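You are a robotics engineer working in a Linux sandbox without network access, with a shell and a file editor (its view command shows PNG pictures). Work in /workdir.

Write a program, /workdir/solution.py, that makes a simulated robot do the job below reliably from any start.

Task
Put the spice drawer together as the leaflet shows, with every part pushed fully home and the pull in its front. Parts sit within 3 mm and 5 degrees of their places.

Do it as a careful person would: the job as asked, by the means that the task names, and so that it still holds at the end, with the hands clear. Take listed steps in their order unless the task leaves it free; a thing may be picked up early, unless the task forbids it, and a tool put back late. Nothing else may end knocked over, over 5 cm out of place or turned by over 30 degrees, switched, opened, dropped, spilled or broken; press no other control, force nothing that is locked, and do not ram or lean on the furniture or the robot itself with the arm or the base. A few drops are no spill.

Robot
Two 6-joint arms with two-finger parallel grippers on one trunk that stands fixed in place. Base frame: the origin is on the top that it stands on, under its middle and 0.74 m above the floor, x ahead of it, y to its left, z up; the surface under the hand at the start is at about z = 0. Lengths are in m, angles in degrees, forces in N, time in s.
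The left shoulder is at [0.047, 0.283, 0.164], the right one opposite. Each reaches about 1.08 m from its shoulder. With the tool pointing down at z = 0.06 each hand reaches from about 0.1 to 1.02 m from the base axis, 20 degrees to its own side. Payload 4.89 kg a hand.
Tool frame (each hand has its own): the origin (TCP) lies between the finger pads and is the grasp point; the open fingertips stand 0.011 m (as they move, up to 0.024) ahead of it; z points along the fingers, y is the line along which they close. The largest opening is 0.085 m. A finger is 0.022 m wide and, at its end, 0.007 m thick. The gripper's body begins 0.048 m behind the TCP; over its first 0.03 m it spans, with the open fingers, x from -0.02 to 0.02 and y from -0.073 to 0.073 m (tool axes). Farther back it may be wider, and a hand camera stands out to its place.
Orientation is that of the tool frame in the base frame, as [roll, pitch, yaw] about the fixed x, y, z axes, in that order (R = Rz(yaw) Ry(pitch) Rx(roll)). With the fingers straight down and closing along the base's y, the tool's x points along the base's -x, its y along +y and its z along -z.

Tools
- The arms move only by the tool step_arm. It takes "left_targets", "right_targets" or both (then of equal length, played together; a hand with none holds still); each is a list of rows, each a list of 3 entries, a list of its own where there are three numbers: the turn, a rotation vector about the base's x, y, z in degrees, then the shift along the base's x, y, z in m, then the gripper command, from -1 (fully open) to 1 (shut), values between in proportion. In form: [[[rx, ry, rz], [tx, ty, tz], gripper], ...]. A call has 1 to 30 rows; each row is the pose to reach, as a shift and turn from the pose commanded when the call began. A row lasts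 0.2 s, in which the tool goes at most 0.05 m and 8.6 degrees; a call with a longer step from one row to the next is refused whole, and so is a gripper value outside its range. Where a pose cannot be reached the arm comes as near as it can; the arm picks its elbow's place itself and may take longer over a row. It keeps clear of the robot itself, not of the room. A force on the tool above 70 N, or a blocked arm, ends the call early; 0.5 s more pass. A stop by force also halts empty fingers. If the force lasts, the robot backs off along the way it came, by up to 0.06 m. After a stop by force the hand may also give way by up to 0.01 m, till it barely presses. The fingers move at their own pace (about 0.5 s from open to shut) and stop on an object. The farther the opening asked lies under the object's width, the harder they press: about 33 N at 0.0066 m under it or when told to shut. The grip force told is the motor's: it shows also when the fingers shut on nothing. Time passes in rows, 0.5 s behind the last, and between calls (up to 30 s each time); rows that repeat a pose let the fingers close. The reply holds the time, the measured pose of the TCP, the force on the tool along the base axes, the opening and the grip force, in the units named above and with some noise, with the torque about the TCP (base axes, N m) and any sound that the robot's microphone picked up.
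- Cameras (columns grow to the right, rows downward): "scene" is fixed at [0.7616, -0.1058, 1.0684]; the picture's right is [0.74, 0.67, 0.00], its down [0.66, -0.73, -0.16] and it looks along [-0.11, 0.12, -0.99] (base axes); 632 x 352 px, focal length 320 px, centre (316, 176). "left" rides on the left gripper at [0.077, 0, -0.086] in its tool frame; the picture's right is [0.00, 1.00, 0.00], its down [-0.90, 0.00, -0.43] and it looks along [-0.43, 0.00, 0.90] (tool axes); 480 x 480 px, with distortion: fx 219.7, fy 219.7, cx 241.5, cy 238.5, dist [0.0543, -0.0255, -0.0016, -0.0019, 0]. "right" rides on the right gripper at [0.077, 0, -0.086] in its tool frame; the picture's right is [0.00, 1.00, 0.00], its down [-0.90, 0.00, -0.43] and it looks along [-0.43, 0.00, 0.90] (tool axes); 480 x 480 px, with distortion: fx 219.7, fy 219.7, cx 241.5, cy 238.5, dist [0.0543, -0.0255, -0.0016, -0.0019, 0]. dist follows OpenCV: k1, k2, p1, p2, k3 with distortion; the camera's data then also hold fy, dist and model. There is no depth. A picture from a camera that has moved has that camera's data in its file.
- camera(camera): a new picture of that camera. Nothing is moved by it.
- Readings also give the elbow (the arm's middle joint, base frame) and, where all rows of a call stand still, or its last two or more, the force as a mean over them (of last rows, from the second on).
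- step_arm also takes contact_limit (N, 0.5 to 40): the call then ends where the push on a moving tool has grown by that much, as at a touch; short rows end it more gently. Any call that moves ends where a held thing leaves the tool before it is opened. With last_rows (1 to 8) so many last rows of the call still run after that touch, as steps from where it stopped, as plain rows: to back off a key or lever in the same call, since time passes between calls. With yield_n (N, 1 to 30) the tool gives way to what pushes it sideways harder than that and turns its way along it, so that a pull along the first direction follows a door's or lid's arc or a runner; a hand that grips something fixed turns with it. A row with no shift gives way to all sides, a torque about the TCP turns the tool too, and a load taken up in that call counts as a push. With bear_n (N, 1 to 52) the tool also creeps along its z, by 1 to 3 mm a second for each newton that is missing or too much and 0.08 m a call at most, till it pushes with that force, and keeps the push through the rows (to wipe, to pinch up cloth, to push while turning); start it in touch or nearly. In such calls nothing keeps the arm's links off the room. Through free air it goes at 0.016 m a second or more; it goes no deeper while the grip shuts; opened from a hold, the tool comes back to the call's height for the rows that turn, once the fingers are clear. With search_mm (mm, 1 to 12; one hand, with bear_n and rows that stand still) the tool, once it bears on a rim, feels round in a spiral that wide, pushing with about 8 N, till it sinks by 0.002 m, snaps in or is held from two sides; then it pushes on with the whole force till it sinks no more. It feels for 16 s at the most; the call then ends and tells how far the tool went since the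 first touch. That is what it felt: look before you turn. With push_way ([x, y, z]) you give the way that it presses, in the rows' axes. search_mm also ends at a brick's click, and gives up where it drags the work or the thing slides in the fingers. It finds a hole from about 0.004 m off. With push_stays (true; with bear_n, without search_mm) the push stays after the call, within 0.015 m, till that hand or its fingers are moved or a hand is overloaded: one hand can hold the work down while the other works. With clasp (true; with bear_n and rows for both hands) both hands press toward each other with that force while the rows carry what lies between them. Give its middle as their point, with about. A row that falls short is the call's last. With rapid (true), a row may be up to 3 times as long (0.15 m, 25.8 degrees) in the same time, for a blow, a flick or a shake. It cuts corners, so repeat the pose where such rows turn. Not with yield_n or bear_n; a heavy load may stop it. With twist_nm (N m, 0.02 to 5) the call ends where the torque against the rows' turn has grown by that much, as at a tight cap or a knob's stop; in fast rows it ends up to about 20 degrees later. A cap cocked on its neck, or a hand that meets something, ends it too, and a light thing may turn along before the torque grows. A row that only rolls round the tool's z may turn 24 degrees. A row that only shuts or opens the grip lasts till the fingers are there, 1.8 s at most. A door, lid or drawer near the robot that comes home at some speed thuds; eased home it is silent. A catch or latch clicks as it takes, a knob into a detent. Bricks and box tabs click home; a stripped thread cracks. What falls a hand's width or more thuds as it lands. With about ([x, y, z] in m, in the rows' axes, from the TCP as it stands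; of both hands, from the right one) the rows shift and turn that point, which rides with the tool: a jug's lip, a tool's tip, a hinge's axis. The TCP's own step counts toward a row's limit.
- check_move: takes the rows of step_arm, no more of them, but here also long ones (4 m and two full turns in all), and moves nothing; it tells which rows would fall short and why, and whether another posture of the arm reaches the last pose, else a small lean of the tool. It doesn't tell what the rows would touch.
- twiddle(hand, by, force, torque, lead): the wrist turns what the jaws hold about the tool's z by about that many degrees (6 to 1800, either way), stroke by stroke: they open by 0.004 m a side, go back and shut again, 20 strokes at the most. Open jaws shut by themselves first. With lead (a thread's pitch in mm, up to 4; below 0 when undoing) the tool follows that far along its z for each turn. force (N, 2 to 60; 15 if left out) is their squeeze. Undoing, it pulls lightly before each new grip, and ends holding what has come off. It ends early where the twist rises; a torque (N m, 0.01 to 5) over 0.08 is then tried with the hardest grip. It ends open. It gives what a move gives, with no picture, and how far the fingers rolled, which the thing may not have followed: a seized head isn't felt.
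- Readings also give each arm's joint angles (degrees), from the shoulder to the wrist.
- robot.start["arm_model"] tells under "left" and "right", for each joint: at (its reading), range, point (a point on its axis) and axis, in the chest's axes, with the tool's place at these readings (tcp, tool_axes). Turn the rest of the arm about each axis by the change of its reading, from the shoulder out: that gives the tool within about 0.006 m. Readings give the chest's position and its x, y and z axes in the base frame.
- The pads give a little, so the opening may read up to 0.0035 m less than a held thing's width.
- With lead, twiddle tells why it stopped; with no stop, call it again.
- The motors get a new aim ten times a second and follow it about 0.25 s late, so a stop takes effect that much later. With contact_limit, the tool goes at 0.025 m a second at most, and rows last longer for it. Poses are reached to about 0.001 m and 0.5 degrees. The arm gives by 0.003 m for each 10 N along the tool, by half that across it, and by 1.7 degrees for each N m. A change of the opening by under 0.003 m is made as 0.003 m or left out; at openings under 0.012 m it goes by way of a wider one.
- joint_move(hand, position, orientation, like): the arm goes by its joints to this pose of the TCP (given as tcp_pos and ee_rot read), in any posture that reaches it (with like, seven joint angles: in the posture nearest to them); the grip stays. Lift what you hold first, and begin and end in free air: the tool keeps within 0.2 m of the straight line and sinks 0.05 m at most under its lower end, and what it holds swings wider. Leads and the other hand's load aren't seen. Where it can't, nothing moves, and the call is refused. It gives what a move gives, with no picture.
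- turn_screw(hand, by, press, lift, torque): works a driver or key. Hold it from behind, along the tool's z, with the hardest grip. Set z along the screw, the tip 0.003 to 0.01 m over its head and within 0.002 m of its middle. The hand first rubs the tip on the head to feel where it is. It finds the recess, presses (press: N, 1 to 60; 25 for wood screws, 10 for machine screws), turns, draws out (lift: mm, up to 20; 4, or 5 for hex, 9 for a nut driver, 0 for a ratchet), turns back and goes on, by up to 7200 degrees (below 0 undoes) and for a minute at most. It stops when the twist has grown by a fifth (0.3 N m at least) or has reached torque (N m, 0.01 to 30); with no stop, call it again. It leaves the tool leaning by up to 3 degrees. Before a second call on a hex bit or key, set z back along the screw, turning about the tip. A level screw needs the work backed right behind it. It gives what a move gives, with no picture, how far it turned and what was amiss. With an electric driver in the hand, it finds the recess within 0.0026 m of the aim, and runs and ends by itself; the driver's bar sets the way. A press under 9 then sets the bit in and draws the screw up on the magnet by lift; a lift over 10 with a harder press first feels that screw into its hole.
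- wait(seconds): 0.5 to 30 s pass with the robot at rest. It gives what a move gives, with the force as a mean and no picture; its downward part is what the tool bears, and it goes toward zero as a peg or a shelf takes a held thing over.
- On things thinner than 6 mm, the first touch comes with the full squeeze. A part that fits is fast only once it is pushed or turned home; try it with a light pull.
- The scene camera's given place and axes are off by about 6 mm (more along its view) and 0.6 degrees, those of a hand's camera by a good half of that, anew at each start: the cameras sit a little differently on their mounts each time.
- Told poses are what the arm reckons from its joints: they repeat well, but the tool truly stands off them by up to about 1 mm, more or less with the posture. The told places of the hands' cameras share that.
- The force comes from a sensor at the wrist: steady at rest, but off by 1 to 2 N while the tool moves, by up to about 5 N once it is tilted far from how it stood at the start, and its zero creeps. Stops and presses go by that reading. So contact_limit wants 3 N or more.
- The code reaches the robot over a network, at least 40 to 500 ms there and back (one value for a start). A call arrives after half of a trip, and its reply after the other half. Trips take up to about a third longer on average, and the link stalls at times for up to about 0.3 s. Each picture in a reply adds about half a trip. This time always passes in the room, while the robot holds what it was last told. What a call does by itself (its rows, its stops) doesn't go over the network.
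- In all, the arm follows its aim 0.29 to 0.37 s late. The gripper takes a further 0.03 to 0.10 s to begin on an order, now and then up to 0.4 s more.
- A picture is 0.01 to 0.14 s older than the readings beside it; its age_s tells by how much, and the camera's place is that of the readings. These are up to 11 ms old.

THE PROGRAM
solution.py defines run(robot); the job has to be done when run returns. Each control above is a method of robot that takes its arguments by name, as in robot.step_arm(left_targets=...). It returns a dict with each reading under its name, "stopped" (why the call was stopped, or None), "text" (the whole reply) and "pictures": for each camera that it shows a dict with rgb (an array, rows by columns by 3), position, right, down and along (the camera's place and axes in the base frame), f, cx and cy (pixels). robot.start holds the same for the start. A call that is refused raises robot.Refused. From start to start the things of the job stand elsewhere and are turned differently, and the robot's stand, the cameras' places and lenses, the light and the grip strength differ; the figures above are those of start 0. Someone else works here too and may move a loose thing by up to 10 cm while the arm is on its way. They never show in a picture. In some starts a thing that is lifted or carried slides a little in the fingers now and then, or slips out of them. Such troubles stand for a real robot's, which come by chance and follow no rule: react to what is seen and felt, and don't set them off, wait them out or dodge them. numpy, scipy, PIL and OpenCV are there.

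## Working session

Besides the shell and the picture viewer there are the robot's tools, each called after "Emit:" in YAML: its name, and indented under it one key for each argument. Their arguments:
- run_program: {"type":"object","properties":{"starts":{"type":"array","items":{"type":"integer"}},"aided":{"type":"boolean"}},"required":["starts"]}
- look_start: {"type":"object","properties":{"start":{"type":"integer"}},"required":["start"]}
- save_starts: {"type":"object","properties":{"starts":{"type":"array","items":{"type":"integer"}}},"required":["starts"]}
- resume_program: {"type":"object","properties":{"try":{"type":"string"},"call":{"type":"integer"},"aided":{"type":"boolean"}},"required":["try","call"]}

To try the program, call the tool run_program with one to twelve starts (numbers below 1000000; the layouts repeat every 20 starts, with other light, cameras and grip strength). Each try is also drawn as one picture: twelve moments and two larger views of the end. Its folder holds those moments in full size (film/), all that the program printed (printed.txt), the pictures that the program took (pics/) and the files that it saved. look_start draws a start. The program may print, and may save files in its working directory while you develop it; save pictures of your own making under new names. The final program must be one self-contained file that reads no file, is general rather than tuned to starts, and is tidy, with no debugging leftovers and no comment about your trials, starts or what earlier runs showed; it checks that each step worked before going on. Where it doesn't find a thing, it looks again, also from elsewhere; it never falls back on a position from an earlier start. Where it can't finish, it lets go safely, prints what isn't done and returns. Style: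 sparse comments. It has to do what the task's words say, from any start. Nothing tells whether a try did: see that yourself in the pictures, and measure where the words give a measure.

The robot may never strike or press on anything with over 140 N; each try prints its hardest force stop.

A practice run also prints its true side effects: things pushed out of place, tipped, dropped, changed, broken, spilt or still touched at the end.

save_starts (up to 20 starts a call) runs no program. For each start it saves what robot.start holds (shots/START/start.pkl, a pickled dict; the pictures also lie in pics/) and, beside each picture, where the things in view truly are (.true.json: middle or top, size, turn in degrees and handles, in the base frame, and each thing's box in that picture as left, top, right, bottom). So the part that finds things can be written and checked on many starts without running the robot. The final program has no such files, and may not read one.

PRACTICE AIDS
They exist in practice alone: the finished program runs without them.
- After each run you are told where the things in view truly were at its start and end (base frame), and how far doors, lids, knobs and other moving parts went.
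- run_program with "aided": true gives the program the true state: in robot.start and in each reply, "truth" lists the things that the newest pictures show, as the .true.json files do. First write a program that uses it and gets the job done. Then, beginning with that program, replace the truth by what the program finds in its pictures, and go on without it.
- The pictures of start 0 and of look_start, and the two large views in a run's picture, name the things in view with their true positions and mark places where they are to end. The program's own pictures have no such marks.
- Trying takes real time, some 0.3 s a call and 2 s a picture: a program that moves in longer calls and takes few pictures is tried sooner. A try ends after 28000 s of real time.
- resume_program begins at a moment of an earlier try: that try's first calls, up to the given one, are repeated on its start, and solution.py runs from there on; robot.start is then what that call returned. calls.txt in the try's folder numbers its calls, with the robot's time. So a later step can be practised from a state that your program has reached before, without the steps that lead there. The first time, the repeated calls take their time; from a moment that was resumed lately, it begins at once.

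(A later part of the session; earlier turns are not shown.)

```bash
cd /workdir && ls && wc -l src/*.py dev/*.py && cat dev/mk.sh && cat src/a_geom.py src/b_kit.py
```

```text
__pycache__
dev
pics
runs
shots
solution.py
src
start0
v
   132 src/a_geom.py
    48 src/b_kit.py
   218 src/c1_vision.py
   159 src/c2_search.py
   206 src/d_arm.py
   137 src/e_scene.py
   209 src/f_job.py
    29 dev/dbg.py
   102 dev/dims.py
    11 dev/e1.py
    43 dev/e2.py
    47 dev/e3.py
    19 dev/e4.py
   160 dev/e5.py
    17 dev/e6.py
     9 dev/e7.py
     5 dev/e8.py
     8 dev/e9.py
    60 dev/hooks.py
    10 dev/l.py
    42 dev/lib.py
    15 dev/mont.py
     7 dev/o1.py
    15 dev/off.py
    37 dev/ortho.py
    11 dev/raw.py
    13 dev/survey_only.py
     7 dev/t_board.py
    23 dev/t_cal.py
    27 dev/t_cal2.py
     8 dev/t_choice.py
    24 dev/t_flip.py
    13 dev/t_flip2.py
    18 dev/t_held.py
    12 dev/t_lay.py
     7 dev/t_leaf.py
    11 dev/t_leaf2.py
    12 dev/t_leaf3.py
    11 dev/t_leaf4.py
    13 dev/t_leaf5.py
    17 dev/t_mouth.py
    15 dev/t_pads.py
     6 dev/t_post.py
    20 dev/t_res.py
     7 dev/t_s2.py
    15 dev/t_s3.py
    19 dev/t_sidey.py
    15 dev/t_slat.py
    36 dev/t_strain.py
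    12 dev/t_strain2.py
    21 dev/t_survey.py
  2138 total
#!/bin/bash
# mk.sh [experiment] [resume state]
cd /workdir; cat src/*.py dev/dbg.py dev/hooks.py dev/${1:-e6}.py > solution.py
if [ -n "$2" ]; then echo "RESUME='/workdir/$2'" >> solution.py; else echo "RESUME=None" >> solution.py; fi
python3 -m py_compile solution.py
"""Assembles the spice drawer kit with two arms. Lengths are in mm, angles in degrees, forces in N."""
from functools import cached_property
from itertools import product

import cv2
import numpy as np
from scipy.spatial import ConvexHull, cKDTree
from scipy.spatial.transform import Rotation


# ---------------------------------------------------------------- poses

def pose(shift=(0, 0, 0), turn=(0, 0, 0)):
    """A pose from a shift and a rotation vector, or a stack of poses from arrays of them."""
    R = Rotation.from_rotvec(np.radians(turn)).as_matrix()
    T = np.tile(np.eye(4), R.shape[:-2] + (1, 1))
    T[..., :3, :3], T[..., :3, 3] = R, shift
    return T


def at(x=0.0, y=0.0, z=0.0, yaw=0.0):
    return pose((x, y, z), (0, 0, yaw))


def inv(T):
    out = np.eye(4)
    out[:3, :3] = T[:3, :3].T
    out[:3, 3] = -T[:3, :3].T @ T[:3, 3]
    return out


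def apply(T, points):
    shift = T[:3, 3] if T.ndim == 2 else T[:, None, :3, 3]
    return np.asarray(points, float) @ np.swapaxes(T[..., :3, :3], -1, -2) + shift


def turn_of(T):
    return Rotation.from_matrix(T[:3, :3]).as_rotvec(degrees=True)


def yaw_of(T):
    return np.degrees(np.arctan2(T[1, 0], T[0, 0]))


def wrap(angle):
    return (angle + 180) % 360 - 180


def norm(v):
    return np.linalg.norm(v, axis=-1)


# ---------------------------------------------------------------- shapes

def box(x, y, z):
    return np.array([(a, b, c) for a in x for b in y for c in z], float)


def upright(outline, z):
    return np.array([(a, b, c) for a, b in outline for c in z], float)


def lathe(profile, sides=24):
    angles = np.arange(sides) * 2 * np.pi / sides
    return np.array([(x, r * np.cos(a), r * np.sin(a)) for x, r in profile for a in angles])


def hull_planes(points):
    hull = ConvexHull(points)
    _, first, face = np.unique(np.round(hull.equations, 4) + 0.0, axis=0, return_index=True, return_inverse=True)
    return hull, hull.equations[first], face.ravel()


class Shape:
    """A union of convex solids, with points sampled along its outer edges."""

    def __init__(self, solids, spacing=2.0):
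        self.solids = solids
        self.corners = np.vstack(solids)
        self.low, self.high = self.corners.min(0), self.corners.max(0)
        self.middle = (self.low + self.high) / 2
        hulls = [hull_planes(s) for s in solids]
        self.planes = [h[1] for h in hulls]
        points, ways, faces = [], [], []
        for k, (hull, planes, face) in enumerate(hulls):
            for i, triangle in enumerate(hull.simplices):
                for corner, j in enumerate(hull.neighbors[i]):
                    if face[i] >= face[j]:
                        continue
                    a, b = solids[k][np.delete(triangle, corner)]
                    n = max(1, round(norm(b - a) / spacing))
                    t = (np.arange(n) + 0.5) / n
                    p = a + t[:, None] * (b - a)
                    free = np.ones(n, bool)
                    for m, other in enumerate(self.planes):
                        if m != k:
                            free &= (p @ other[:, :3].T + other[:, 3]).max(1) > 0.02
                    points += list(p[free])
                    ways += [(b - a) / norm(b - a)] * free.sum()
                    faces += [(planes[face[i], :3], planes[face[j], :3])] * free.sum()
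        self.points, self.ways, self.faces = np.array(points), np.array(ways), np.array(faces)
        self.sharp = (self.faces[:, 0] * self.faces[:, 1]).sum(1) < 0.5

    def holds(self, points, depth=0.0):
        return np.any([(points @ planes[:, :3].T + planes[:, 3]).max(1) < -depth for planes in self.planes], axis=0)

    def resting(self, turn):
        """The pose, turned so, that rests on z = 0 with its middle over the origin."""
        T = pose(turn=turn)
        T[:3, 3] = -np.r_[apply(T, self.middle)[:2], apply(T, self.corners)[:, 2].min()]
        return T

    def outline(self, T):
        """Edge samples that bound the shape at this pose as seen from above, their directions, and their height."""
        up = self.faces @ T[2, :3] > 0.05
        i = np.nonzero((up[:, 0] != up[:, 1]) & ~self.hides(1e5 * T[2, :3], self.points))[0]
        points = apply(T, self.points[i])
        height = np.median(points[:, 2])
        level = np.abs(points[:, 2] - height) < 6
        return points[level], self.ways[i[level]] @ T[:3, :3].T, height

    def hides(self, eye, points, margin=0.0):
        """Which of the points are hidden from the eye; both are in the shape's frame."""
        hidden = np.zeros(len(points), bool)
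        for planes in self.planes:
            start = points @ planes[:, :3].T + planes[:, 3] + 0.03 - margin
            rate = (eye - points) @ planes[:, :3].T
            t = -start / np.where(np.abs(rate) < 1e-9, 1e-9, rate)
            enter = np.where(rate < 0, t, 0).max(1)
            leave = np.where(rate > -1e-9, t, 1).min(1)
            hidden |= (enter < leave) & (leave < 1)
        return hidden


# ---------------------------------------------------------------- the kit

# Parts stand on z = 0 of their own frames, a side with its dovetail at the origin.
# The drawer's frame is that of its front, with x pointing out of the drawer.
BOARD_TOP, RAIL_TOP = 9.0, 18.0
SIDE_Y, SIDE_END, BACK_DADO, CROSS_DADO = 57.25, -170.0, -155.0, -77.0
SLAT_WIDTH, SLAT_Z, FLOOR_Z, HOLE_Z = 48.3, 5.2, 11.0, 32.2


def front_solids():
    solids = [box((-0.7, 9), (-70, 70), (0, 58)), box((-5.1, -0.7), (-3.4, 3.4), (0, 58)),
              box((-9, -5.1), (-3.4, 3.4), (0, 10.5))]
    for s in (1, -1):
        inner = [(-9, s * (SIDE_Y - 3.4)), (-0.7, s * (SIDE_Y - 5.05))]
        outer = [(-9, s * (SIDE_Y + 3.4)), (-0.7, s * (SIDE_Y + 5.05))]
        solids += [upright(inner + [(-9, s * 3.4), (-0.7, s * 3.4)], (0, 58)),
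                   upright(outer + [(-9, s * 70), (-0.7, s * 70)], (0, 58)), upright(inner + outer, (0, 5))]
    return solids


def side_solids(s):
    solids = [box((SIDE_END, -4.4), (0, 5), (0, 52)), upright([(-4.4, -3), (-4.4, 3), (4, 4.6), (4, -4.6)], (5.4, 52))]
    rear = [((SIDE_END, BACK_DADO - 5.4), -5), ((BACK_DADO - 5.4, BACK_DADO + 5.4), -1)]
    upper = [((BACK_DADO + 5.4, CROSS_DADO - 3.4), -5), ((CROSS_DADO - 3.4, CROSS_DADO + 3.4), -2), ((CROSS_DADO + 3.4, -4.4), -5)]
    solids += [box(x, (y, 0), (11.6, 52)) for x, y in rear + upper]
    solids += [box(x, (y, 0), (0, 5)) for x, y in rear + [((BACK_DADO + 5.4, -4.4), -5)]]
    return [p * (1, s, 1) for p in solids]


def notched_solids(half_thick, half_length, height, middle_x, middle_z):
    x = (-half_thick, half_thick)
    return [box(x, (-half_length, -3.45), (0, height)), box(x, (3.45, half_length), (0, height)),
            box(middle_x, (-3.45, 3.45), middle_z)]


BOARD = Shape([box((-170, 170), (-430, 430), (0, BOARD_TOP))], spacing=5.0)
LEAFLET = Shape([np.array([(x, y, z) for x, z in ((96, 2), (-44, 264), (-45, 263)) for y in (-210, 210)], float)], spacing=8.0)
EASEL = np.array([(96 - 141 * z / 264, y, z) for y, z in product(np.linspace(-210, 210, 43), np.linspace(0, 264, 31))])
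FRONT = Shape(front_solids())
SIDES = {s: Shape(side_solids(s)) for s in (1, -1)}
BACK = Shape(notched_solids(4.9, 55.7, 51.6, (-4.9, 1), (0, 51.6)))
LONG = Shape(notched_solids(2.9, 76, 35.7, (-2.9, 2.9), (0, 18)))
SHORT = Shape(notched_solids(2.9, 54.6, 35.7, (-2.9, 2.9), (18, 35.7)))
SLAT = Shape([np.vstack([box((-24.1, 24.1), (-56.3, 56.3), (1, 4.9)), box((-22.7, 22.7), (-56.3, 56.3), (0.1, 5.8))])])
PULL = Shape([lathe([(-19, 4.2), (-18, 5), (-7, 5)]), lathe([(-7, 8.5), (-5, 8.5), (-1, 5.6)]), lathe([(-1, 5.6), (3, 6.6)]),
              lathe([(3, 6.6), (6.8, 13), (15.2, 13), (19, 9.3)])], spacing=1.0)
```

```bash
cd /workdir && cat src/c1_vision.py src/c2_search.py
```

```text
# ---------------------------------------------------------------- pictures and pose fitting

class Link:
    """A pose that a fit may adjust; it is drawn toward its anchor, or without one toward where it was."""

    def __init__(self, T, anchor=None):
        self.T, self.anchor = np.array(T, float), anchor


def chain_pose(chain):
    T = np.eye(4)
    for link in chain:
        T = T @ link.T
    return T


class Part(Link):
    """T is the pose on its parent: the base (None), an arm that holds it, or the drawer's front."""

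    def __init__(self, name, shape, thickness=0.0, home=np.eye(4)):
        super().__init__(np.eye(4))
        self.name, self.shape, self.thickness, self.home = name, shape, thickness, home
        self.parent = self.grasp = None
        self.known = False

    def chain(self, view=None):
        if self.parent is None:
            return [self]
        if isinstance(self.parent, Part):
            return self.parent.chain(view) + [self]
        return [view.tools[self.parent] if view else Link(self.parent.error @ self.parent.pose), self]

    def pose(self, view=None):
        return chain_pose(self.chain(view))

    @property
    def middle(self):
        return apply(self.pose(), self.shape.middle)

    def attach(self, parent):
        T = self.pose()
        self.parent = parent
        self.T = inv(chain_pose(self.chain()[:-1])) @ T

    def play(self, deviations):
        """Six standard deviations along the parent's axes, restated along the part's own."""
        return np.sqrt(np.reshape(deviations, (2, 3)) ** 2 @ self.T[:3, :3] ** 2).ravel()


def camera_pose(picture):
    T = np.eye(4)
    T[:3, :3] = Rotation.from_matrix(np.array([picture[k] for k in ("right", "down", "along")]).T).as_matrix()
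    T[:3, 3] = 1000 * np.asarray(picture["position"])
    return T


def hand_shape(width):
    """The room that a gripper and its wrist take, in the tool frame."""
    w, tip = width / 2, fingertip(width)
    solids = [box((-40, 40), (-45, 45), (-260, -70)), box((-20, 20), (-46, 46), (-70, -50)), box((40, 100), (-24, 24), (-135, -92))]
    for s in (1, -1):
        solids += [box((-11.5, 11.5), (s * (w - 0.3), s * (w + 8)), (tip - 39, tip + 0.5)),
                   box((-9, 9), (s * w, s * (w + 13.5)), (tip - 39, tip - 9)),
                   np.vstack([box((-20, 20), (s * (w + 2), s * (w + 27)), (tip - 60, tip - 44)),
                              box((-14, 14), (s * (w + 2), s * (w + 15)), (tip - 36,)),
                              box((-20, 20), (s * 8, s * (62 + 0.28 * w)), (-85, -60))])]
    return Shape(solids, spacing=15)


def pads_shape(width):
    tip = fingertip(width)
    return Shape([box((-11, 11), (s * width / 2, s * (width / 2 + 7)), (tip - 37.5, tip)) for s in (1, -1)], spacing=1.0)


def fingertip(width):
    """How far the fingertips stand ahead of the TCP."""
    return np.sqrt(57.15 ** 2 - (width / 2 - 5.3) ** 2) - 33.4


class View:
    """A picture with the poses of the camera and of both hands."""

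    def __init__(self, picture, arm, tools, hands):
        self.picture, self.rgb = picture, np.asarray(picture["rgb"])
        self.ycc = cv2.GaussianBlur(cv2.cvtColor(self.rgb.astype(np.float32), cv2.COLOR_RGB2YCrCb), (0, 0), 0.6)
        self.size = np.array(self.rgb.shape[1::-1])
        self.focal = np.array([picture["f"], picture.get("fy", picture["f"])])
        self.centre = np.array([picture["cx"], picture["cy"]])
        self.dist = picture.get("dist", np.zeros(5))
        self.arm, self.tools, self.hands = arm, tools, hands
        self.chain = [tools[arm], arm.mount] if arm else [Link(camera_pose(picture))]

    def pose(self):
        return chain_pose(self.chain)

    def pixels(self, q):
        """Pixels of points given in the camera's frame; far outside the picture for points that it can't see."""
        depth = np.maximum(q[..., 2], 1e-3)
        x, y = np.clip(q[..., 0] / depth, -1.5, 1.5), np.clip(q[..., 1] / depth, -1.5, 1.5)
        k1, k2, p1, p2, k3 = self.dist
        r = np.minimum(x * x + y * y, 2.6)
        f = 1 + r * (k1 + r * (k2 + r * k3))
        uv = np.stack([x * f + 2 * p1 * x * y + p2 * (r + 2 * x * x), y * f + p1 * (r + 2 * y * y) + 2 * p2 * x * y], -1)
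        return np.where(q[..., 2:] > 5, uv * self.focal + self.centre, -1000)

    def inside(self, uv, border=4):
        return ((uv > border) & (uv < self.size - 1 - border)).all(-1)

    def clear(self, points, parts):
        """Which of the points (base frame) neither a part nor a hand hides."""
        eye = self.pose()[:3, 3]
        left = np.arange(len(points))
        blocks = [(self.hands[a], self.tools[a].T, 0.7) for a in self.hands] + [(p.shape, p.pose(self), 0) for p in parts]
        for shape, T, margin in blocks:
            local = inv(T)
            e, p = apply(local, eye), apply(local, points[left])
            way = p - e
            t = np.clip(way @ (shape.middle - e) / (way * way).sum(1), 0, 1)
            near = np.nonzero(norm(e + t[:, None] * way - shape.middle) < norm(shape.high - shape.middle) + 1)[0]
            left = np.delete(left, near[shape.hides(e, p[near], margin)])
        clear = np.zeros(len(points), bool)
        clear[left] = True
        return clear

    def edges(self, wanted, parts):
        """Per wanted part, the edge samples that should show here: pixels, normals, and which lie well apart from other edges."""
        camera = self.pose()
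        found = []
        for part in wanted:
            shape, T = part.shape, part.pose(self)
            facing = np.einsum("nkd,nd->nk", shape.faces, apply(inv(T), camera[:3, 3]) - shape.points) > 0
            uv = self.pixels(apply(inv(camera) @ T, shape.points))
            i = np.nonzero(self.inside(uv) & ((facing[:, 0] != facing[:, 1]) | (facing[:, 0] & shape.sharp)))[0]
            i = i[self.clear(apply(T, shape.points[i]), parts)]
            along = self.pixels(apply(inv(camera) @ T, shape.points[i] + 0.1 * shape.ways[i])) - uv[i]
            found.append((part, i, uv[i], along[:, ::-1] * (-1, 1) / np.maximum(norm(along), 1e-9)[:, None]))
        uv, normal = (np.vstack([f[k] for f in found]) for k in (2, 3))
        pairs = cKDTree(uv).query_pairs(4.5, output_type="ndarray")
        alone = np.ones(len(uv), bool)
        for k in (0, 1):
            gap = np.abs(((uv[pairs[:, 0]] - uv[pairs[:, 1]]) * normal[pairs[:, k]]).sum(1))
            parallel = np.abs((normal[pairs[:, 0]] * normal[pairs[:, 1]]).sum(1)) > 0.8
            alone[pairs[(gap > 0.4) & (gap < 3) & parallel, k]] = False
        alone = np.split(alone, np.cumsum([len(f[1]) for f in found])[:-1])
        return [(*f, a) for f, a in zip(found, alone) if len(a) > 2]

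    @cached_property
    def edge_distances(self):
        """For twelve directions, how far each pixel is from an edge that runs that way."""
        dx, dy = (cv2.Sobel(self.ycc, cv2.CV_32F, *d) for d in ((1, 0), (0, 1)))
        edge = cv2.Canny(dx.astype(np.int16), dy.astype(np.int16), 18, 36, L2gradient=True) > 0
        way = np.degrees(np.arctan2(2 * (dx * dy).sum(2), (dx * dx - dy * dy).sum(2))) + 180
        return np.array([cv2.distanceTransform((~edge | (np.abs(wrap(way - 30 * k)) > 32)).astype(np.uint8), cv2.DIST_L2, 3)
                         for k in range(12)])

    def edge_gap(self, q, further):
        """Pixels from each point (camera frame) to the nearest edge that runs toward the further point."""
        uv = self.pixels(q)
        way = self.pixels(further) - uv
        k = np.round(np.degrees(np.arctan2(way[..., 1], way[..., 0])) / 15).astype(int) % 12
        u, v = np.moveaxis(np.clip(np.round(uv).astype(int), 0, self.size - 1), -1, 0)
        return np.where(self.inside(uv), self.edge_distances[k, v, u], 9)

    def offsets(self, uv, normal, reach):
        """Signed distance in pixels to the likeliest edge along each normal, and that edge's strength."""
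        s = np.arange(-reach - 1, reach + 1.01, 0.25)
        profile = 0
        for k in (-1, 0, 1):
            m = ((uv + k * normal[:, ::-1] * (1, -1))[:, None] + s[:, None] * normal[:, None]).astype(np.float32)
            profile = profile + cv2.remap(self.ycc, m[..., 0], m[..., 1], cv2.INTER_CUBIC, borderMode=cv2.BORDER_REPLICATE) / 3
        slope, s = norm(profile[:, 4:] - profile[:, :-4]), s[2:-2]
        mid = slope[:, 1:-1]
        score = ((mid >= slope[:, :-2]) & (mid > slope[:, 2:])) * np.minimum(mid, 20 + 0.2 * mid) * np.exp(-0.5 * (s[1:-1] / reach) ** 2)
        best, rows = score.argmax(1) + 1, np.arange(len(uv))
        a, b, c = (slope[rows, best + k] for k in (-1, 0, 1))
        seen = score.max(1) > 2.5
        return np.where(seen, s[best] + 0.125 * (a - c) / np.minimum(a - 2 * b + c, -1e-6), reach), b * seen


def fit(views, wanted, parts, free, reaches=(4, 2.5, 1.5, 1.5)):
    """Moves the free links (link: its six standard deviations) until the wanted parts' edges lie on those in the views.

    Returns for each wanted part the share of its edges that are met, the few cross edges counting for more,
    and how many samples could be seen."""
    links = list(free)
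    before = [link.T if link.anchor is None else link.anchor for link in links]
    stiffness = 1 / np.concatenate([free[link] for link in links]).astype(float) ** 2
    for reach in reaches:
        moved = [inv(T) @ link.T for T, link in zip(before, links)]
        H = np.diag(stiffness)
        g = -stiffness * np.concatenate([np.r_[T[:3, 3], turn_of(T)] for T in moved])
        tally = {part: np.zeros((2, 3)) for part in wanted}
        for view in views:
            camera = view.pose()
            for part, i, uv, normal, alone in view.edges(wanted, parts):
                error, strength = view.offsets(uv, normal, reach)
                axis = np.abs(part.shape.ways[i]).argmax(1)
                tally[part] += np.bincount(axis, alone & (np.abs(error) < 0.8) & (strength > 5), 3), np.bincount(axis, alone, 3)
                weight = np.minimum(strength / 15, 1) ** 2 / (1 + (4 * error / reach) ** 2) ** 2 / (0.4 * reach) ** 2
                weight[~alone] *= 0.25
                world = apply(part.pose(view), part.shape.points[i])
                q = apply(inv(camera), world)
                slope = np.stack([((view.pixels(q + 0.01 * d) - uv) * normal).sum(1) for d in np.eye(3)], 1) / 0.01
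                slope = slope @ camera[:3, :3].T
                J = np.zeros((len(i), len(g)))
                for chain, sign in ((part.chain(view), 1), (view.chain, -1)):
                    for n, link in enumerate(chain):
                        if link in free:
                            frame = chain_pose(chain[:n + 1])
                            local, k = slope @ frame[:3, :3], 6 * links.index(link)
                            J[:, k:k + 6] += sign * np.c_[local, np.radians(np.cross(apply(inv(frame), world), local))]
                H += J.T @ (J * weight[:, None])
                g += J.T @ (weight * error)
        for link, step in zip(links, np.linalg.solve(H, g).reshape(-1, 6)):
            link.T = link.T @ pose(step[:3], step[3:])
    return {part: ((met / np.sqrt(count + 1)).sum() / max(np.sqrt(count).sum(), 1), count.sum()) for part, (met, count) in tally.items()}


# ---------------------------------------------------------------- searching

RESTING = (1.5, 1.5, 0.2, 0.1, 0.1, 1.5)
STEADY = (0.5, 0.5, 0.5, 0.06, 0.06, 0.06)
HELD = (0.4, 0.4, 0.4, 0.3, 0.3, 0.3)
SLID = (1.5, 0.4, 1.5, 0.3, 1.5, 0.3)


def grid(counts):
    return np.array(list(product(*(range(-n, n + 1) for n in counts))), float)


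def scan(views, wanted, parts, link, span, step, frame=np.eye(4), blur=3.0):
    """Tries a grid of moves of the link about a frame on it, leaves it where the edges agree best and returns that score."""
    samples, of_camera = [], link in views[0].chain
    for view in views:
        points, ways, to_camera = [], [], np.eye(4)
        for part, i, *_ in view.edges(wanted, parts):
            if not of_camera:
                chain = part.chain(view)
                to_camera = inv(view.pose()) @ chain_pose(chain[:chain.index(link) + 1]) @ frame
            T = inv(view.pose() @ to_camera) @ part.pose(view)
            points.append(apply(T, part.shape.points[i]))
            ways.append(part.shape.ways[i] @ T[:3, :3].T)
        if points:
            every = 1 + sum(map(len, points)) // 140
            samples.append((view, to_camera, np.vstack(points)[::every], np.vstack(ways)[::every], every))
    if not samples:
        return 0.0
    step = np.repeat(step, 3)
    moves, around = grid(np.round(span / step).astype(int)) * step, grid(np.sign(span).astype(int))
    for blur in (blur, 0.6 * blur, 0.35 * blur):
        score = 0
        for view, to_camera, points, ways, every in samples:
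            T = to_camera @ pose(moves[:, :3], moves[:, 3:])
            score = score + every * np.exp(-0.5 * (view.edge_gap(apply(T, points), apply(T, points + ways)) / blur) ** 2).sum(1)
        best, step = moves[np.argsort(-score)[:12]], step * 0.4
        moves = (best[:, None] + around * step).reshape(-1, 6)
    move = frame @ pose(best[0, :3], best[0, 3:]) @ inv(frame)
    link.T = link.T @ (inv(move) if of_camera else move)
    return score.max() / sum(every * len(points) for _, _, points, _, every in samples)


def edge_field(views, parts, low, high, z, scale):
    """Edges of all views laid onto a level plane, as doubled directions; those that truly lie in the plane add up."""
    x, y = np.meshgrid(np.arange(low[0], high[0], scale), np.arange(low[1], high[1], scale))
    points = np.dstack([x, y, np.full(x.shape, z)])
    field, total = 0, 1e-6
    for view in views:
        q = apply(inv(view.pose()), points)
        uv = view.pixels(q).astype(np.float32)
        coarse = points[2::4, 2::4] - (0, 0, 2)
        clear = view.clear(coarse.reshape(-1, 3), parts).reshape(coarse.shape[:2]).astype(np.float32)
        weight = view.inside(uv) * cv2.resize(clear, x.shape[::-1]) / np.maximum(norm(q), 250) ** 2
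        flat = cv2.GaussianBlur(cv2.remap(view.ycc, uv[..., 0], uv[..., 1], cv2.INTER_LINEAR), (0, 0), 0.5)
        dx, dy = (cv2.Sobel(flat, cv2.CV_32F, *d, scale=0.125) for d in ((1, 0), (0, 1)))
        tensor = np.dstack([(dx * dx - dy * dy).sum(2), 2 * (dx * dy).sum(2)])
        field = field + tensor * (weight / ((dx * dx + dy * dy).sum(2) + 40))[..., None]
        total = total + weight
    return (field / total[..., None]).astype(np.float32)


def candidates(views, parts, shape, rest, low, high, scale=2.0, count=4):
    """The likeliest places, but for a half turn, of a shape that rests as given with its middle between two corners."""
    points, ways, height = shape.outline(rest)
    radius = int(norm(points[:, :2]).max() / scale) + 2
    low, high = low - radius * scale, high + radius * scale
    field = edge_field(views, parts, low, high, height, scale)
    doubled = 2 * np.arctan2(ways[:, 0], -ways[:, 1])
    yaws = np.arange(0, 180, np.clip(130 / radius, 1.5, 10))
    scores = []
    for yaw in yaws:
        template = np.zeros((2 * radius + 1, 2 * radius + 1, 2), np.float32)
        u, v = np.round(apply(at(yaw=yaw), points)[:, :2] / scale + radius).astype(int).T
        np.add.at(template, (v, u), np.c_[np.cos(doubled + np.radians(2 * yaw)), np.sin(doubled + np.radians(2 * yaw))] / len(points))
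        scores.append(cv2.matchTemplate(field, template, cv2.TM_CCORR))
    score, best = np.max(scores, 0), np.argmax(scores, 0)
    found = []
    for _ in range(count):
        v, u = np.unravel_index(score.argmax(), score.shape)
        found.append(at(*(low + scale * (radius + np.array([u, v]))), 0, yaws[best[v, u]]))
        score[max(v - 5, 0):v + 6, max(u - 5, 0):u + 6] = -1
    return found


def level_frame(part):
    return inv(part.pose()) @ at(*part.middle, yaw_of(part.pose()))


def overlaps(part, others):
    points = apply(part.pose(), part.shape.points)
    return any(other.shape.holds(apply(inv(other.pose()), points), -1).mean() > 0.15 for other in others)


def best_views(views, point, count=4):
    seeing = [v for v in views if v.inside(v.pixels(apply(inv(v.pose()), point)), 20) and v.clear(point[None], [])[0]]
    return sorted(seeing, key=lambda v: norm(v.pose()[:3, 3] - point))[:count]


def trial(views, part, parts, play, reaches=(4, 3, 2, 1.5)):
    """Fits the part alone and tells how well it then explains the views, from 0 to 1."""
    tools = {link: link.T for view in views for link in view.tools.values()}
    share, count = fit(views, [part], parts, {part: part.play(play), **dict.fromkeys(tools, STEADY)}, reaches)[part]
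    for link in tools:
        link.T = tools[link]
    return share * count / (count + 20)


def track(views, part, parts, spans, frame):
    """Scans for the part within a narrow and a wide span of its place; what the wide one finds has to be clearly better."""
    expected, results = part.T, []
    for span, play, bonus in zip(spans, (HELD, SLID), (0.12, 0)):
        part.T = expected
        scan(views, [part], parts, part, span, (2.5, 2.5), frame)
        results.append((trial(views, part, parts, play, (2.5, 1.5, 1.5)) + bonus, part.T))
    track.info = (results[0][0]-.12, results[1][0], p6(inv(expected) @ part.T))
    part.T = max(results, key=lambda result: result[0])[1]


def face_the_dado(views, part, parts):
    """Turns the standing back round if the notch in its top edge shows on the other side."""
    spots = apply(part.pose(), [(x, y, BACK.high[2] + 0.2) for x in (3, -3) for y in (0, -8, 8)])
    contrast = np.zeros(2)
    for view in views:
        uv = view.pixels(apply(inv(view.pose()), spots))
        if view.inside(uv).all() and view.clear(spots, parts).all():
            colours = np.array([cv2.getRectSubPix(view.ycc, (1, 1), tuple(p))[0, 0] for p in uv]).reshape(2, 3, 3)
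            contrast += norm(colours[:, 0] - colours[:, 1:].mean(1))
    face_the_dado.contrast = contrast
    if contrast[1] > contrast[0]:
        part.T = part.T @ at(yaw=180)


def search(views, part, others, rests, low, high):
    """Puts the part where it explains the views best, and tells how sure that is, from 0 to 1."""
    tries, results = [], [(0.0, part.T)]
    for rest in rests:
        for place, half in product(candidates(views, others, part.shape, rest, low, high), (0, 180)):
            part.T = place @ at(yaw=half) @ rest
            near = best_views(views, part.middle)
            if near and not overlaps(part, others):
                tries.append((scan(near, [part], others + [part], part, (3, 3, 0, 0, 0, 2), (3, 2), inv(rest)), part.T, near))
    for _, part.T, near in sorted(tries, key=lambda t: -t[0])[:6]:
        results.append((trial(near, part, others + [part], RESTING), part.T))
    search.results = results
    sure, part.T = max(results, key=lambda r: r[0])
    if part.shape is BACK and part.T[2, 2] > 0.9:
        face_the_dado(best_views(views, part.middle), part, others)
    return sure


def paper_only(picture):
    """The picture with all that is bright and colourless in white, print included, and the rest in black."""
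    rgb = np.asarray(picture["rgb"], np.float32)
    paper = (rgb.min(2) > 0.62 * np.percentile(rgb, 99)) & (rgb.min(2) > 0.8 * rgb.max(2))
    mask = cv2.morphologyEx(paper.astype(np.uint8), cv2.MORPH_CLOSE, np.ones((7, 7)))
    return dict(picture, rgb=np.dstack([200 * cv2.morphologyEx(mask, cv2.MORPH_OPEN, np.ones((5, 5)))] * 3))
```

```bash
cd /workdir && cat src/d_arm.py src/e_scene.py
```

```text
# ---------------------------------------------------------------- arms

DOWN = pose(turn=(0, 180, 0))
CLEAR_Z = 150.0


class Trouble(Exception):
    """A step did not work out."""


def hand(x=0.0, y=0.0, z=0.0, heading=0.0, lean=0.0):
    """A tool pose with the fingers down, the camera behind it as seen along the heading."""
    return at(x, y, z, heading) @ pose(turn=(lean, 0, 0)) @ DOWN


def from_angles(position, angles):
    T = pose(position)
    T[:3, :3] = Rotation.from_euler("xyz", angles, degrees=True).as_matrix()
    return T


def angles_of(T):
    return Rotation.from_matrix(T[:3, :3]).as_euler("xyz", degrees=True)


def snap(T):
    """The arm takes its aims in whole millimetres and half degrees."""
    return from_angles(np.round(T[:3, 3]), np.round(2 * angles_of(T)) / 2)


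def distance(A, B):
    return norm(A[:3, 3] - B[:3, 3]) + norm(turn_of(A @ inv(B)))


def between(A, B, pace, swing):
    shift, turn = B[:3, 3] - A[:3, 3], turn_of(B @ inv(A))
    n = max(1, int(np.ceil(max(norm(shift) / pace, norm(turn) / swing) - 1e-6)))
    shares = np.arange(1, n + 1)[:, None] / n
    return list(pose(A[:3, 3] + shares * shift, shares * turn) @ pose(turn=turn_of(A)))


class Arm:
    def __init__(self, rig, name):
        self.rig, self.name = rig, name
        self.side = 1 if name == "left" else -1
        self.command = -1.0
        self.aim = self.pose
        self.adrift = False
        self.held = None
        self.foot = 1000 * (np.array(rig.state["arm_model"][name]["point"][0]) + rig.state["chest position"])
        self.error = np.eye(4)
        self.centre = 0.0
        self.told_mount = inv(self.pose) @ camera_pose(rig.state["pictures"][name])
        self.mount = Link(self.told_mount)

    def read(self, key):
        return self.rig.state[f"{self.name}_{key}"]

    @property
    def pose(self):
        return from_angles(1000 * np.array(self.read("tcp_pos")), self.read("ee_rot"))

    @property
    def width(self):
        return 1000 * self.read("gripper_width")

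    @property
    def force(self):
        return np.array(self.read("contact_force"))

    @property
    def torque(self):
        return np.array(self.read("wrist_torque"))

    @property
    def other(self):
        return self.rig.arms[self.side > 0]

    def azimuth(self, wrist):
        way = wrist[:2] - self.foot[:2]
        return np.degrees(np.arctan2(way[1], way[0]) + self.side * np.arcsin(min(134 / norm(way), 1)))

    def posture(self, T):
        """At this tool pose: how far the arm is stretched, how far its last joint is turned, and its links as capsules."""
        wrist = apply(T, (0, 0, -242))
        ahead, across, up = at(yaw=self.azimuth(wrist))[:3, :3].T
        out, back = self.side * across, np.cross(across, T[:3, 2])
        back /= norm(back)
        shoulder, knuckle = self.foot - 138 * out, wrist + 100 * back
        stretch = norm(knuckle - shoulder)
        lift = np.arctan2((knuckle - shoulder) @ ahead, knuckle[2] - shoulder[2])
        lift -= np.arccos(np.clip((425 ** 2 + stretch ** 2 - 392 ** 2) / (2 * 425 * stretch), -1, 1))
        elbow = shoulder + 425 * (np.sin(lift) * ahead + np.cos(lift) * up)
        links = [(shoulder + 100 * out, shoulder - 20 * out, 60), (shoulder, elbow, 50), (elbow + 131 * out, knuckle + 127 * out, 40),
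                 (knuckle + 140 * out, knuckle, 40), (knuckle, wrist, 40), (wrist, apply(T, (0, 0, -70)), 45),
                 (*apply(T, [(0, 0, -110), (75, 0, -110)]), 30)]
        return stretch, np.degrees(np.arctan2(back @ T[:3, 1], back @ T[:3, 0])), links

    def twist(self, T):
        return self.posture(T)[1]

    def strain(self, T, obstacle):
        """How much of a safe distance to the obstacle's points the arm lacks at and above T; very large if it can't get there."""
        lack = 0.0
        for stretch, twist, links in map(self.posture, (T, self.above(T))):
            if not 170 < stretch < 805 or abs(twist) > 168:
                return 500.0
            lack = max(lack, *(radius + 6 - obstacle.query(np.linspace(a, b, 40))[0].min() for a, b, radius in links))
        return lack

    def play(self, poses, **options):
        """Runs the poses as rows; tells why they were stopped, if they were."""
        base = self.aim
        rows = [[turn_of(T @ inv(base)).tolist(), ((T[:3, 3] - base[:3, 3]) / 1000).tolist(), self.command] for T in poses]
        self.rig.state = self.rig.robot.step_arm(**{self.name + "_targets": rows}, **options)
        stopped = self.rig.state["stopped"]
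        self.aim = poses[-1]
        if stopped:
            path = [T for a, b in zip([base] + poses, poses) for T in between(a, b, 0.2, 0.2)]
            self.aim = min(path, key=lambda T: distance(T, self.pose))
            self.other.aim = self.other.pose
            self.adrift = self.other.adrift = True
        if distance(self.aim, self.pose) > 15 and (stopped or norm(self.force) < 10):
            self.aim = self.pose
        if self.held and self.width < 0.5 * self.held.thickness:
            part = self.let_go()
            part.known = False
            raise Trouble(f"the {part.name} slipped out of the fingers")
        return stopped

    def go(self, *targets, pace=40.0, rest=0, **options):
        stops = [self.aim] + [snap(T) for T in targets]
        poses = [T for a, b in zip(stops, stops[1:]) for T in between(a, b, pace, 8.0)] + stops[-1:] * rest
        for k in range(0, len(poses), 30):
            stopped = self.play(poses[k:k + 30], **options)
            if stopped:
                return stopped

    def shift(self, shift, **options):
        return self.go(pose(shift) @ self.aim, **options)

    def above(self, T):
        rise = max(CLEAR_Z - T[2, 3], 0)
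        drawn_back = T @ at(z=rise / min(T[2, 2], -0.5))
        return drawn_back if self.posture(drawn_back)[0] < 790 else at(z=rise) @ T

    def reset_aim(self):
        """After a stop the robot's aim is only roughly known; a move by the joints sets it anew."""
        T = snap(self.pose)
        self.rig.state = self.rig.robot.joint_move(hand=self.name, position=(T[:3, 3] / 1000).tolist(),
                                                   orientation=angles_of(T).tolist(), like=self.read("joint angles"))
        self.aim, self.adrift = T, False

    def travel(self, T, opening=None, rest=3):
        """Backs off clear of the work, goes across, turning the way that the wrist allows, and comes in to T."""
        up, over = self.above(self.aim), self.above(T)
        stops = [up, over, T] if distance(self.aim, T) > 12 else [T]
        if abs(self.twist(up) - self.twist(over)) > 110:
            middle = (up[:3, 3] + over[:3, 3]) / 2
            stops.insert(1, hand(*middle, (self.twist(up) + self.twist(over)) / 2 + self.azimuth(middle)))
        if self.adrift or opening is not None and self.aim[2, 3] < 90:
            self.go(up)
            stops = stops if stops[0] is up else [over, T]
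        if self.adrift:
            self.reset_aim()
        if opening is not None:
            self.command = 1 - 2 * opening / 85
        if self.go(*stops, rest=rest) or distance(self.pose, T) > 6:
            raise Trouble(f"the {self.name} hand did not get where it should")

    def set_opening(self, width):
        self.command = 1 - 2 * width / 85
        self.play([self.aim])

    def grip(self, part):
        self.set_opening(0)
        if abs(self.width - part.thickness) > 3.5:
            raise Trouble(f"the fingers did not close on the {part.name}")
        self.held = part
        part.attach(self)

    def let_go(self):
        part, self.held = self.held, None
        part.attach(None)
        return part


class Rig:
    def __init__(self, robot):
        self.robot, self.state = robot, robot.start
        self.arms = [Arm(self, "left"), Arm(self, "right")]

    def views(self, *cameras, pictures=None):
        """Views from the given hands' cameras; None stands for the scene camera."""
        tools = {arm: Link(arm.pose, arm.pose) for arm in self.arms}
        hands = {arm: hand_shape(arm.width) for arm in self.arms}
        views = []
        for arm in cameras:
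            name = arm.name if arm else "scene"
            picture = (pictures or self.robot.camera(camera=name)["pictures"])[name]
            if arm:
                tools[arm].T = tools[arm].anchor = camera_pose(picture) @ inv(arm.told_mount)
            views.append(View(picture, arm, tools, hands))
        return views


# ---------------------------------------------------------------- keeping track of the parts

SEATED = (0.5, 0.8, 0.1, 0.2, 0.1, 0.8)


def recognised(met, parts, least):
    share, count = np.array([met[part] for part in parts]).T
    return count.sum() > 25 and share @ count / count.sum() > least and (share[count > 60] > least - 0.2).all()


class Bench:
    """Where the board, the leaflet and the parts are, and the looking that finds it out."""

    def __init__(self, robot):
        self.rig = Rig(robot)
        self.arms = self.rig.arms
        self.board, self.leaflet = Part("board", BOARD), Part("leaflet", LEAFLET)
        self.front = Part("front", FRONT, 18)
        self.sides = {s: Part(f"{name} side", SIDES[s], 10, at(-5, s * SIDE_Y)) for s, name in ((1, "right"), (-1, "left"))}
        self.slats = [Part(f"{name} slat", SLAT, 48, at(-9 - (k + 0.5) * SLAT_WIDTH, 0, SLAT_Z))
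                      for k, name in enumerate(("first", "second", "third"))]
        self.back = Part("back", BACK, 10, at(BACK_DADO - 5))
        self.long = Part("long divider", LONG, 6, at(CROSS_DADO - 5, 0, FLOOR_Z, 90))
        self.short = Part("short divider", SHORT, 6, at(CROSS_DADO - 5, 0, FLOOR_Z))
        self.pull = Part("pull", PULL, 26, at(16, 0, HOLE_Z))
        self.parts = [self.front, *self.sides.values(), *self.slats, self.back, self.long, self.short, self.pull]
        self.easel = None

    @property
    def known(self):
        return [part for part in self.parts if part.known]

    @property
    def drawer(self):
        return [self.front] + [part for part in self.parts if part.parent is self.front]

    def park(self, arm):
        if arm.aim[2, 3] < 470:
            arm.travel(hand(520, 220 * arm.side, 480), rest=0)

    def easiest(self, arm, poses):
        """The first of the poses that keeps the arm clear of the leaflet, else the one that comes nearest to it."""
        return min(poses, key=lambda T: arm.strain(T, self.easel))

    def watch(self, arm, x, y, aside, z, lean):
        """Takes a hand where its camera sees the work, leaning in from its own side."""
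        arm.travel(self.easiest(arm, [self.front.T @ hand(x - 25 * k, y + (aside + 10 * k) * arm.side, z + 15 * k, 0, -lean * arm.side)
                                      for k in range(7)]), 0)

    def find_leaflet(self, papers, span, step):
        scan(papers, [self.leaflet], [self.leaflet], self.leaflet, span, step, blur=5)
        self.easel = cKDTree(apply(self.leaflet.T, EASEL))

    def survey(self):
        """Finds the board and the leaflet, calibrates the hands' cameras and finds the parts."""
        for arm in self.arms:
            pads = Part("pads", pads_shape(arm.width))
            pads.parent = arm
            bare = View(self.rig.state["pictures"][arm.name], arm, {arm: Link(arm.pose)}, {})
            scan([bare], [pads], [pads], arm.mount, (12, 12, 12, 0, 0, 0), (3, 1), blur=4)
        for arm in self.arms:
            arm.travel(hand(520, 220 * arm.side, 480, -135 * arm.side))
        views = self.rig.views(*self.arms)
        papers = [View(paper_only(view.picture), view.arm, view.tools, view.hands) for view in views]
        place = candidates(views, [], BOARD, np.eye(4), np.array([200, -400]), np.array([900, 400]), 8.0, 1)[0]
        self.board.T = place @ at(yaw=180 * (place[0, 0] < 0))
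        self.leaflet.T = self.board.T @ at(-340)
        self.find_leaflet(papers, (84, 204, 0, 0, 0, 28), (12, 4))

        views += self.tour()
        scan(views, [self.board], [self.board], self.board, (15, 15, 0, 0, 0, 3), (3, 1), blur=4)
        free = {self.board: (5, 5, 0.3, 0.05, 0.05, 1)}
        free.update({arm.mount: (2, 2, 2, 0.5, 0.5, 0.5) for arm in self.arms})
        free.update({view.tools[view.arm]: STEADY for view in views})
        met = fit(views, [self.board], [self.board], free, (6, 5, 4, 4, 2.5, 2.5, 1.5, 1.5))
        if not recognised(met, [self.board], 0.5):
            raise Trouble("the kit's board was not found")
        self.find_leaflet(papers, (16, 16, 0, 0, 0, 3), (4, 1))
        corners = apply(self.board.T, BOARD.corners)[:, :2]
        for part in sorted(self.parts, key=lambda part: -norm(part.shape.high - part.shape.low)):
            laid_out = at(z=RAIL_TOP if part.shape is SLAT else BOARD_TOP) @ part.shape.resting((0, 0, 0))
            part.known = search(views, part, self.known, [laid_out], corners.min(0), corners.max(0)) > 0.6
        free.update({part: part.play(RESTING) for part in self.known})
        fit(views, self.known + [self.board], self.known + [self.board], free, (2.5, 1.5, 1.5))

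    def tour(self):
        """Views of the whole board; a hand leans where its arm would else touch the leaflet."""
        views = []
        for arm in self.arms:
            s = arm.side
            self.park(arm.other)
            for T in (hand(0, 250 * s, 175, 90 * s), hand(-10, 250 * s, 175), hand(10, 70 * s, 150, 0, -30 * s), hand(0, 130 * s, 175, -90 * s)):
                leaning = [self.board.T @ pose((0, 290 * s, 0), (lean * s, 0, 0)) @ at(y=-290 * s) @ T for lean in (0, 10, 20)]
                T = self.easiest(arm, leaning)
                if arm.strain(T, self.easel) < 15:
                    arm.travel(T)
                    views += self.rig.views(arm)
        return views

    def refine(self, views, wanted, reaches=(4, 3, 2, 1.5, 1.5)):
        free = {link: STEADY for link in views[0].tools.values()}
        for part in wanted:
            free[part] = part.play(RESTING if part.parent is None else SEATED if part.parent is self.front else HELD)
        met = fit(views, wanted, self.known, free, reaches)
        for view in views:
            view.arm.error = view.tools[view.arm].T @ inv(view.arm.pose)
        return met

    def look_at_loose(self, arm, part):
        views = self.rig.views(arm)
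        scan(views, [part], self.known, part, (15, 15, 0, 0, 0, 9), (3, 3), level_frame(part))
        part.known = recognised(self.refine(views, [part]), [part], 0.6)

    def look_at_drawer(self, new=None, span=None):
        """Both hands look at the drawer, at what one of them holds, and for a newly set part within a span of its place."""
        views = self.rig.views(*self.arms)
        self.front.T = at(*self.front.T[:2, 3], BOARD_TOP, yaw_of(self.front.T))
        for part in self.drawer[1:]:
            place = part.home if part in self.sides.values() else part.T
            part.T = at(*place[:2, 3], part.home[2, 3], yaw_of(part.T))
        held, old = [arm.held for arm in self.arms if arm.held], [part for part in self.drawer if part is not new]
        scan(views, old, self.known, self.front, (18, 12, 0, 0, 0, 6), (3, 1.5), at(-60 * (len(self.drawer) > 1)))
        for view in views:
            scan([view], old, self.known, view.tools[view.arm], (3, 3, 1.5, 0, 0, 0), (1.5, 1), view.arm.mount.T)
        self.refine(views, old, (6, 4, 2.5))
        for part in held:
            track(views, part, self.known, [(1, 1, 0, 0, 0, 0), (10, 1, 10, 0, 15, 0)], inv(part.T) @ at(z=8))
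        if new:
            track(views, new, self.known, [(1, 1, 0, 0, 0, 0), span], at(*new.shape.middle))
        met = self.refine(views, self.drawer + held, (3, 2, 1.5, 1.5))
        if not recognised(met, [part for part in old if part.shape is not SLAT], 0.55):
            raise Trouble("the drawer is not as it was")
        for part in held + [new] * bool(new):
            if not recognised(met, [part], 0.45):
                raise Trouble(f"the {part.name} is not where it should be")
```

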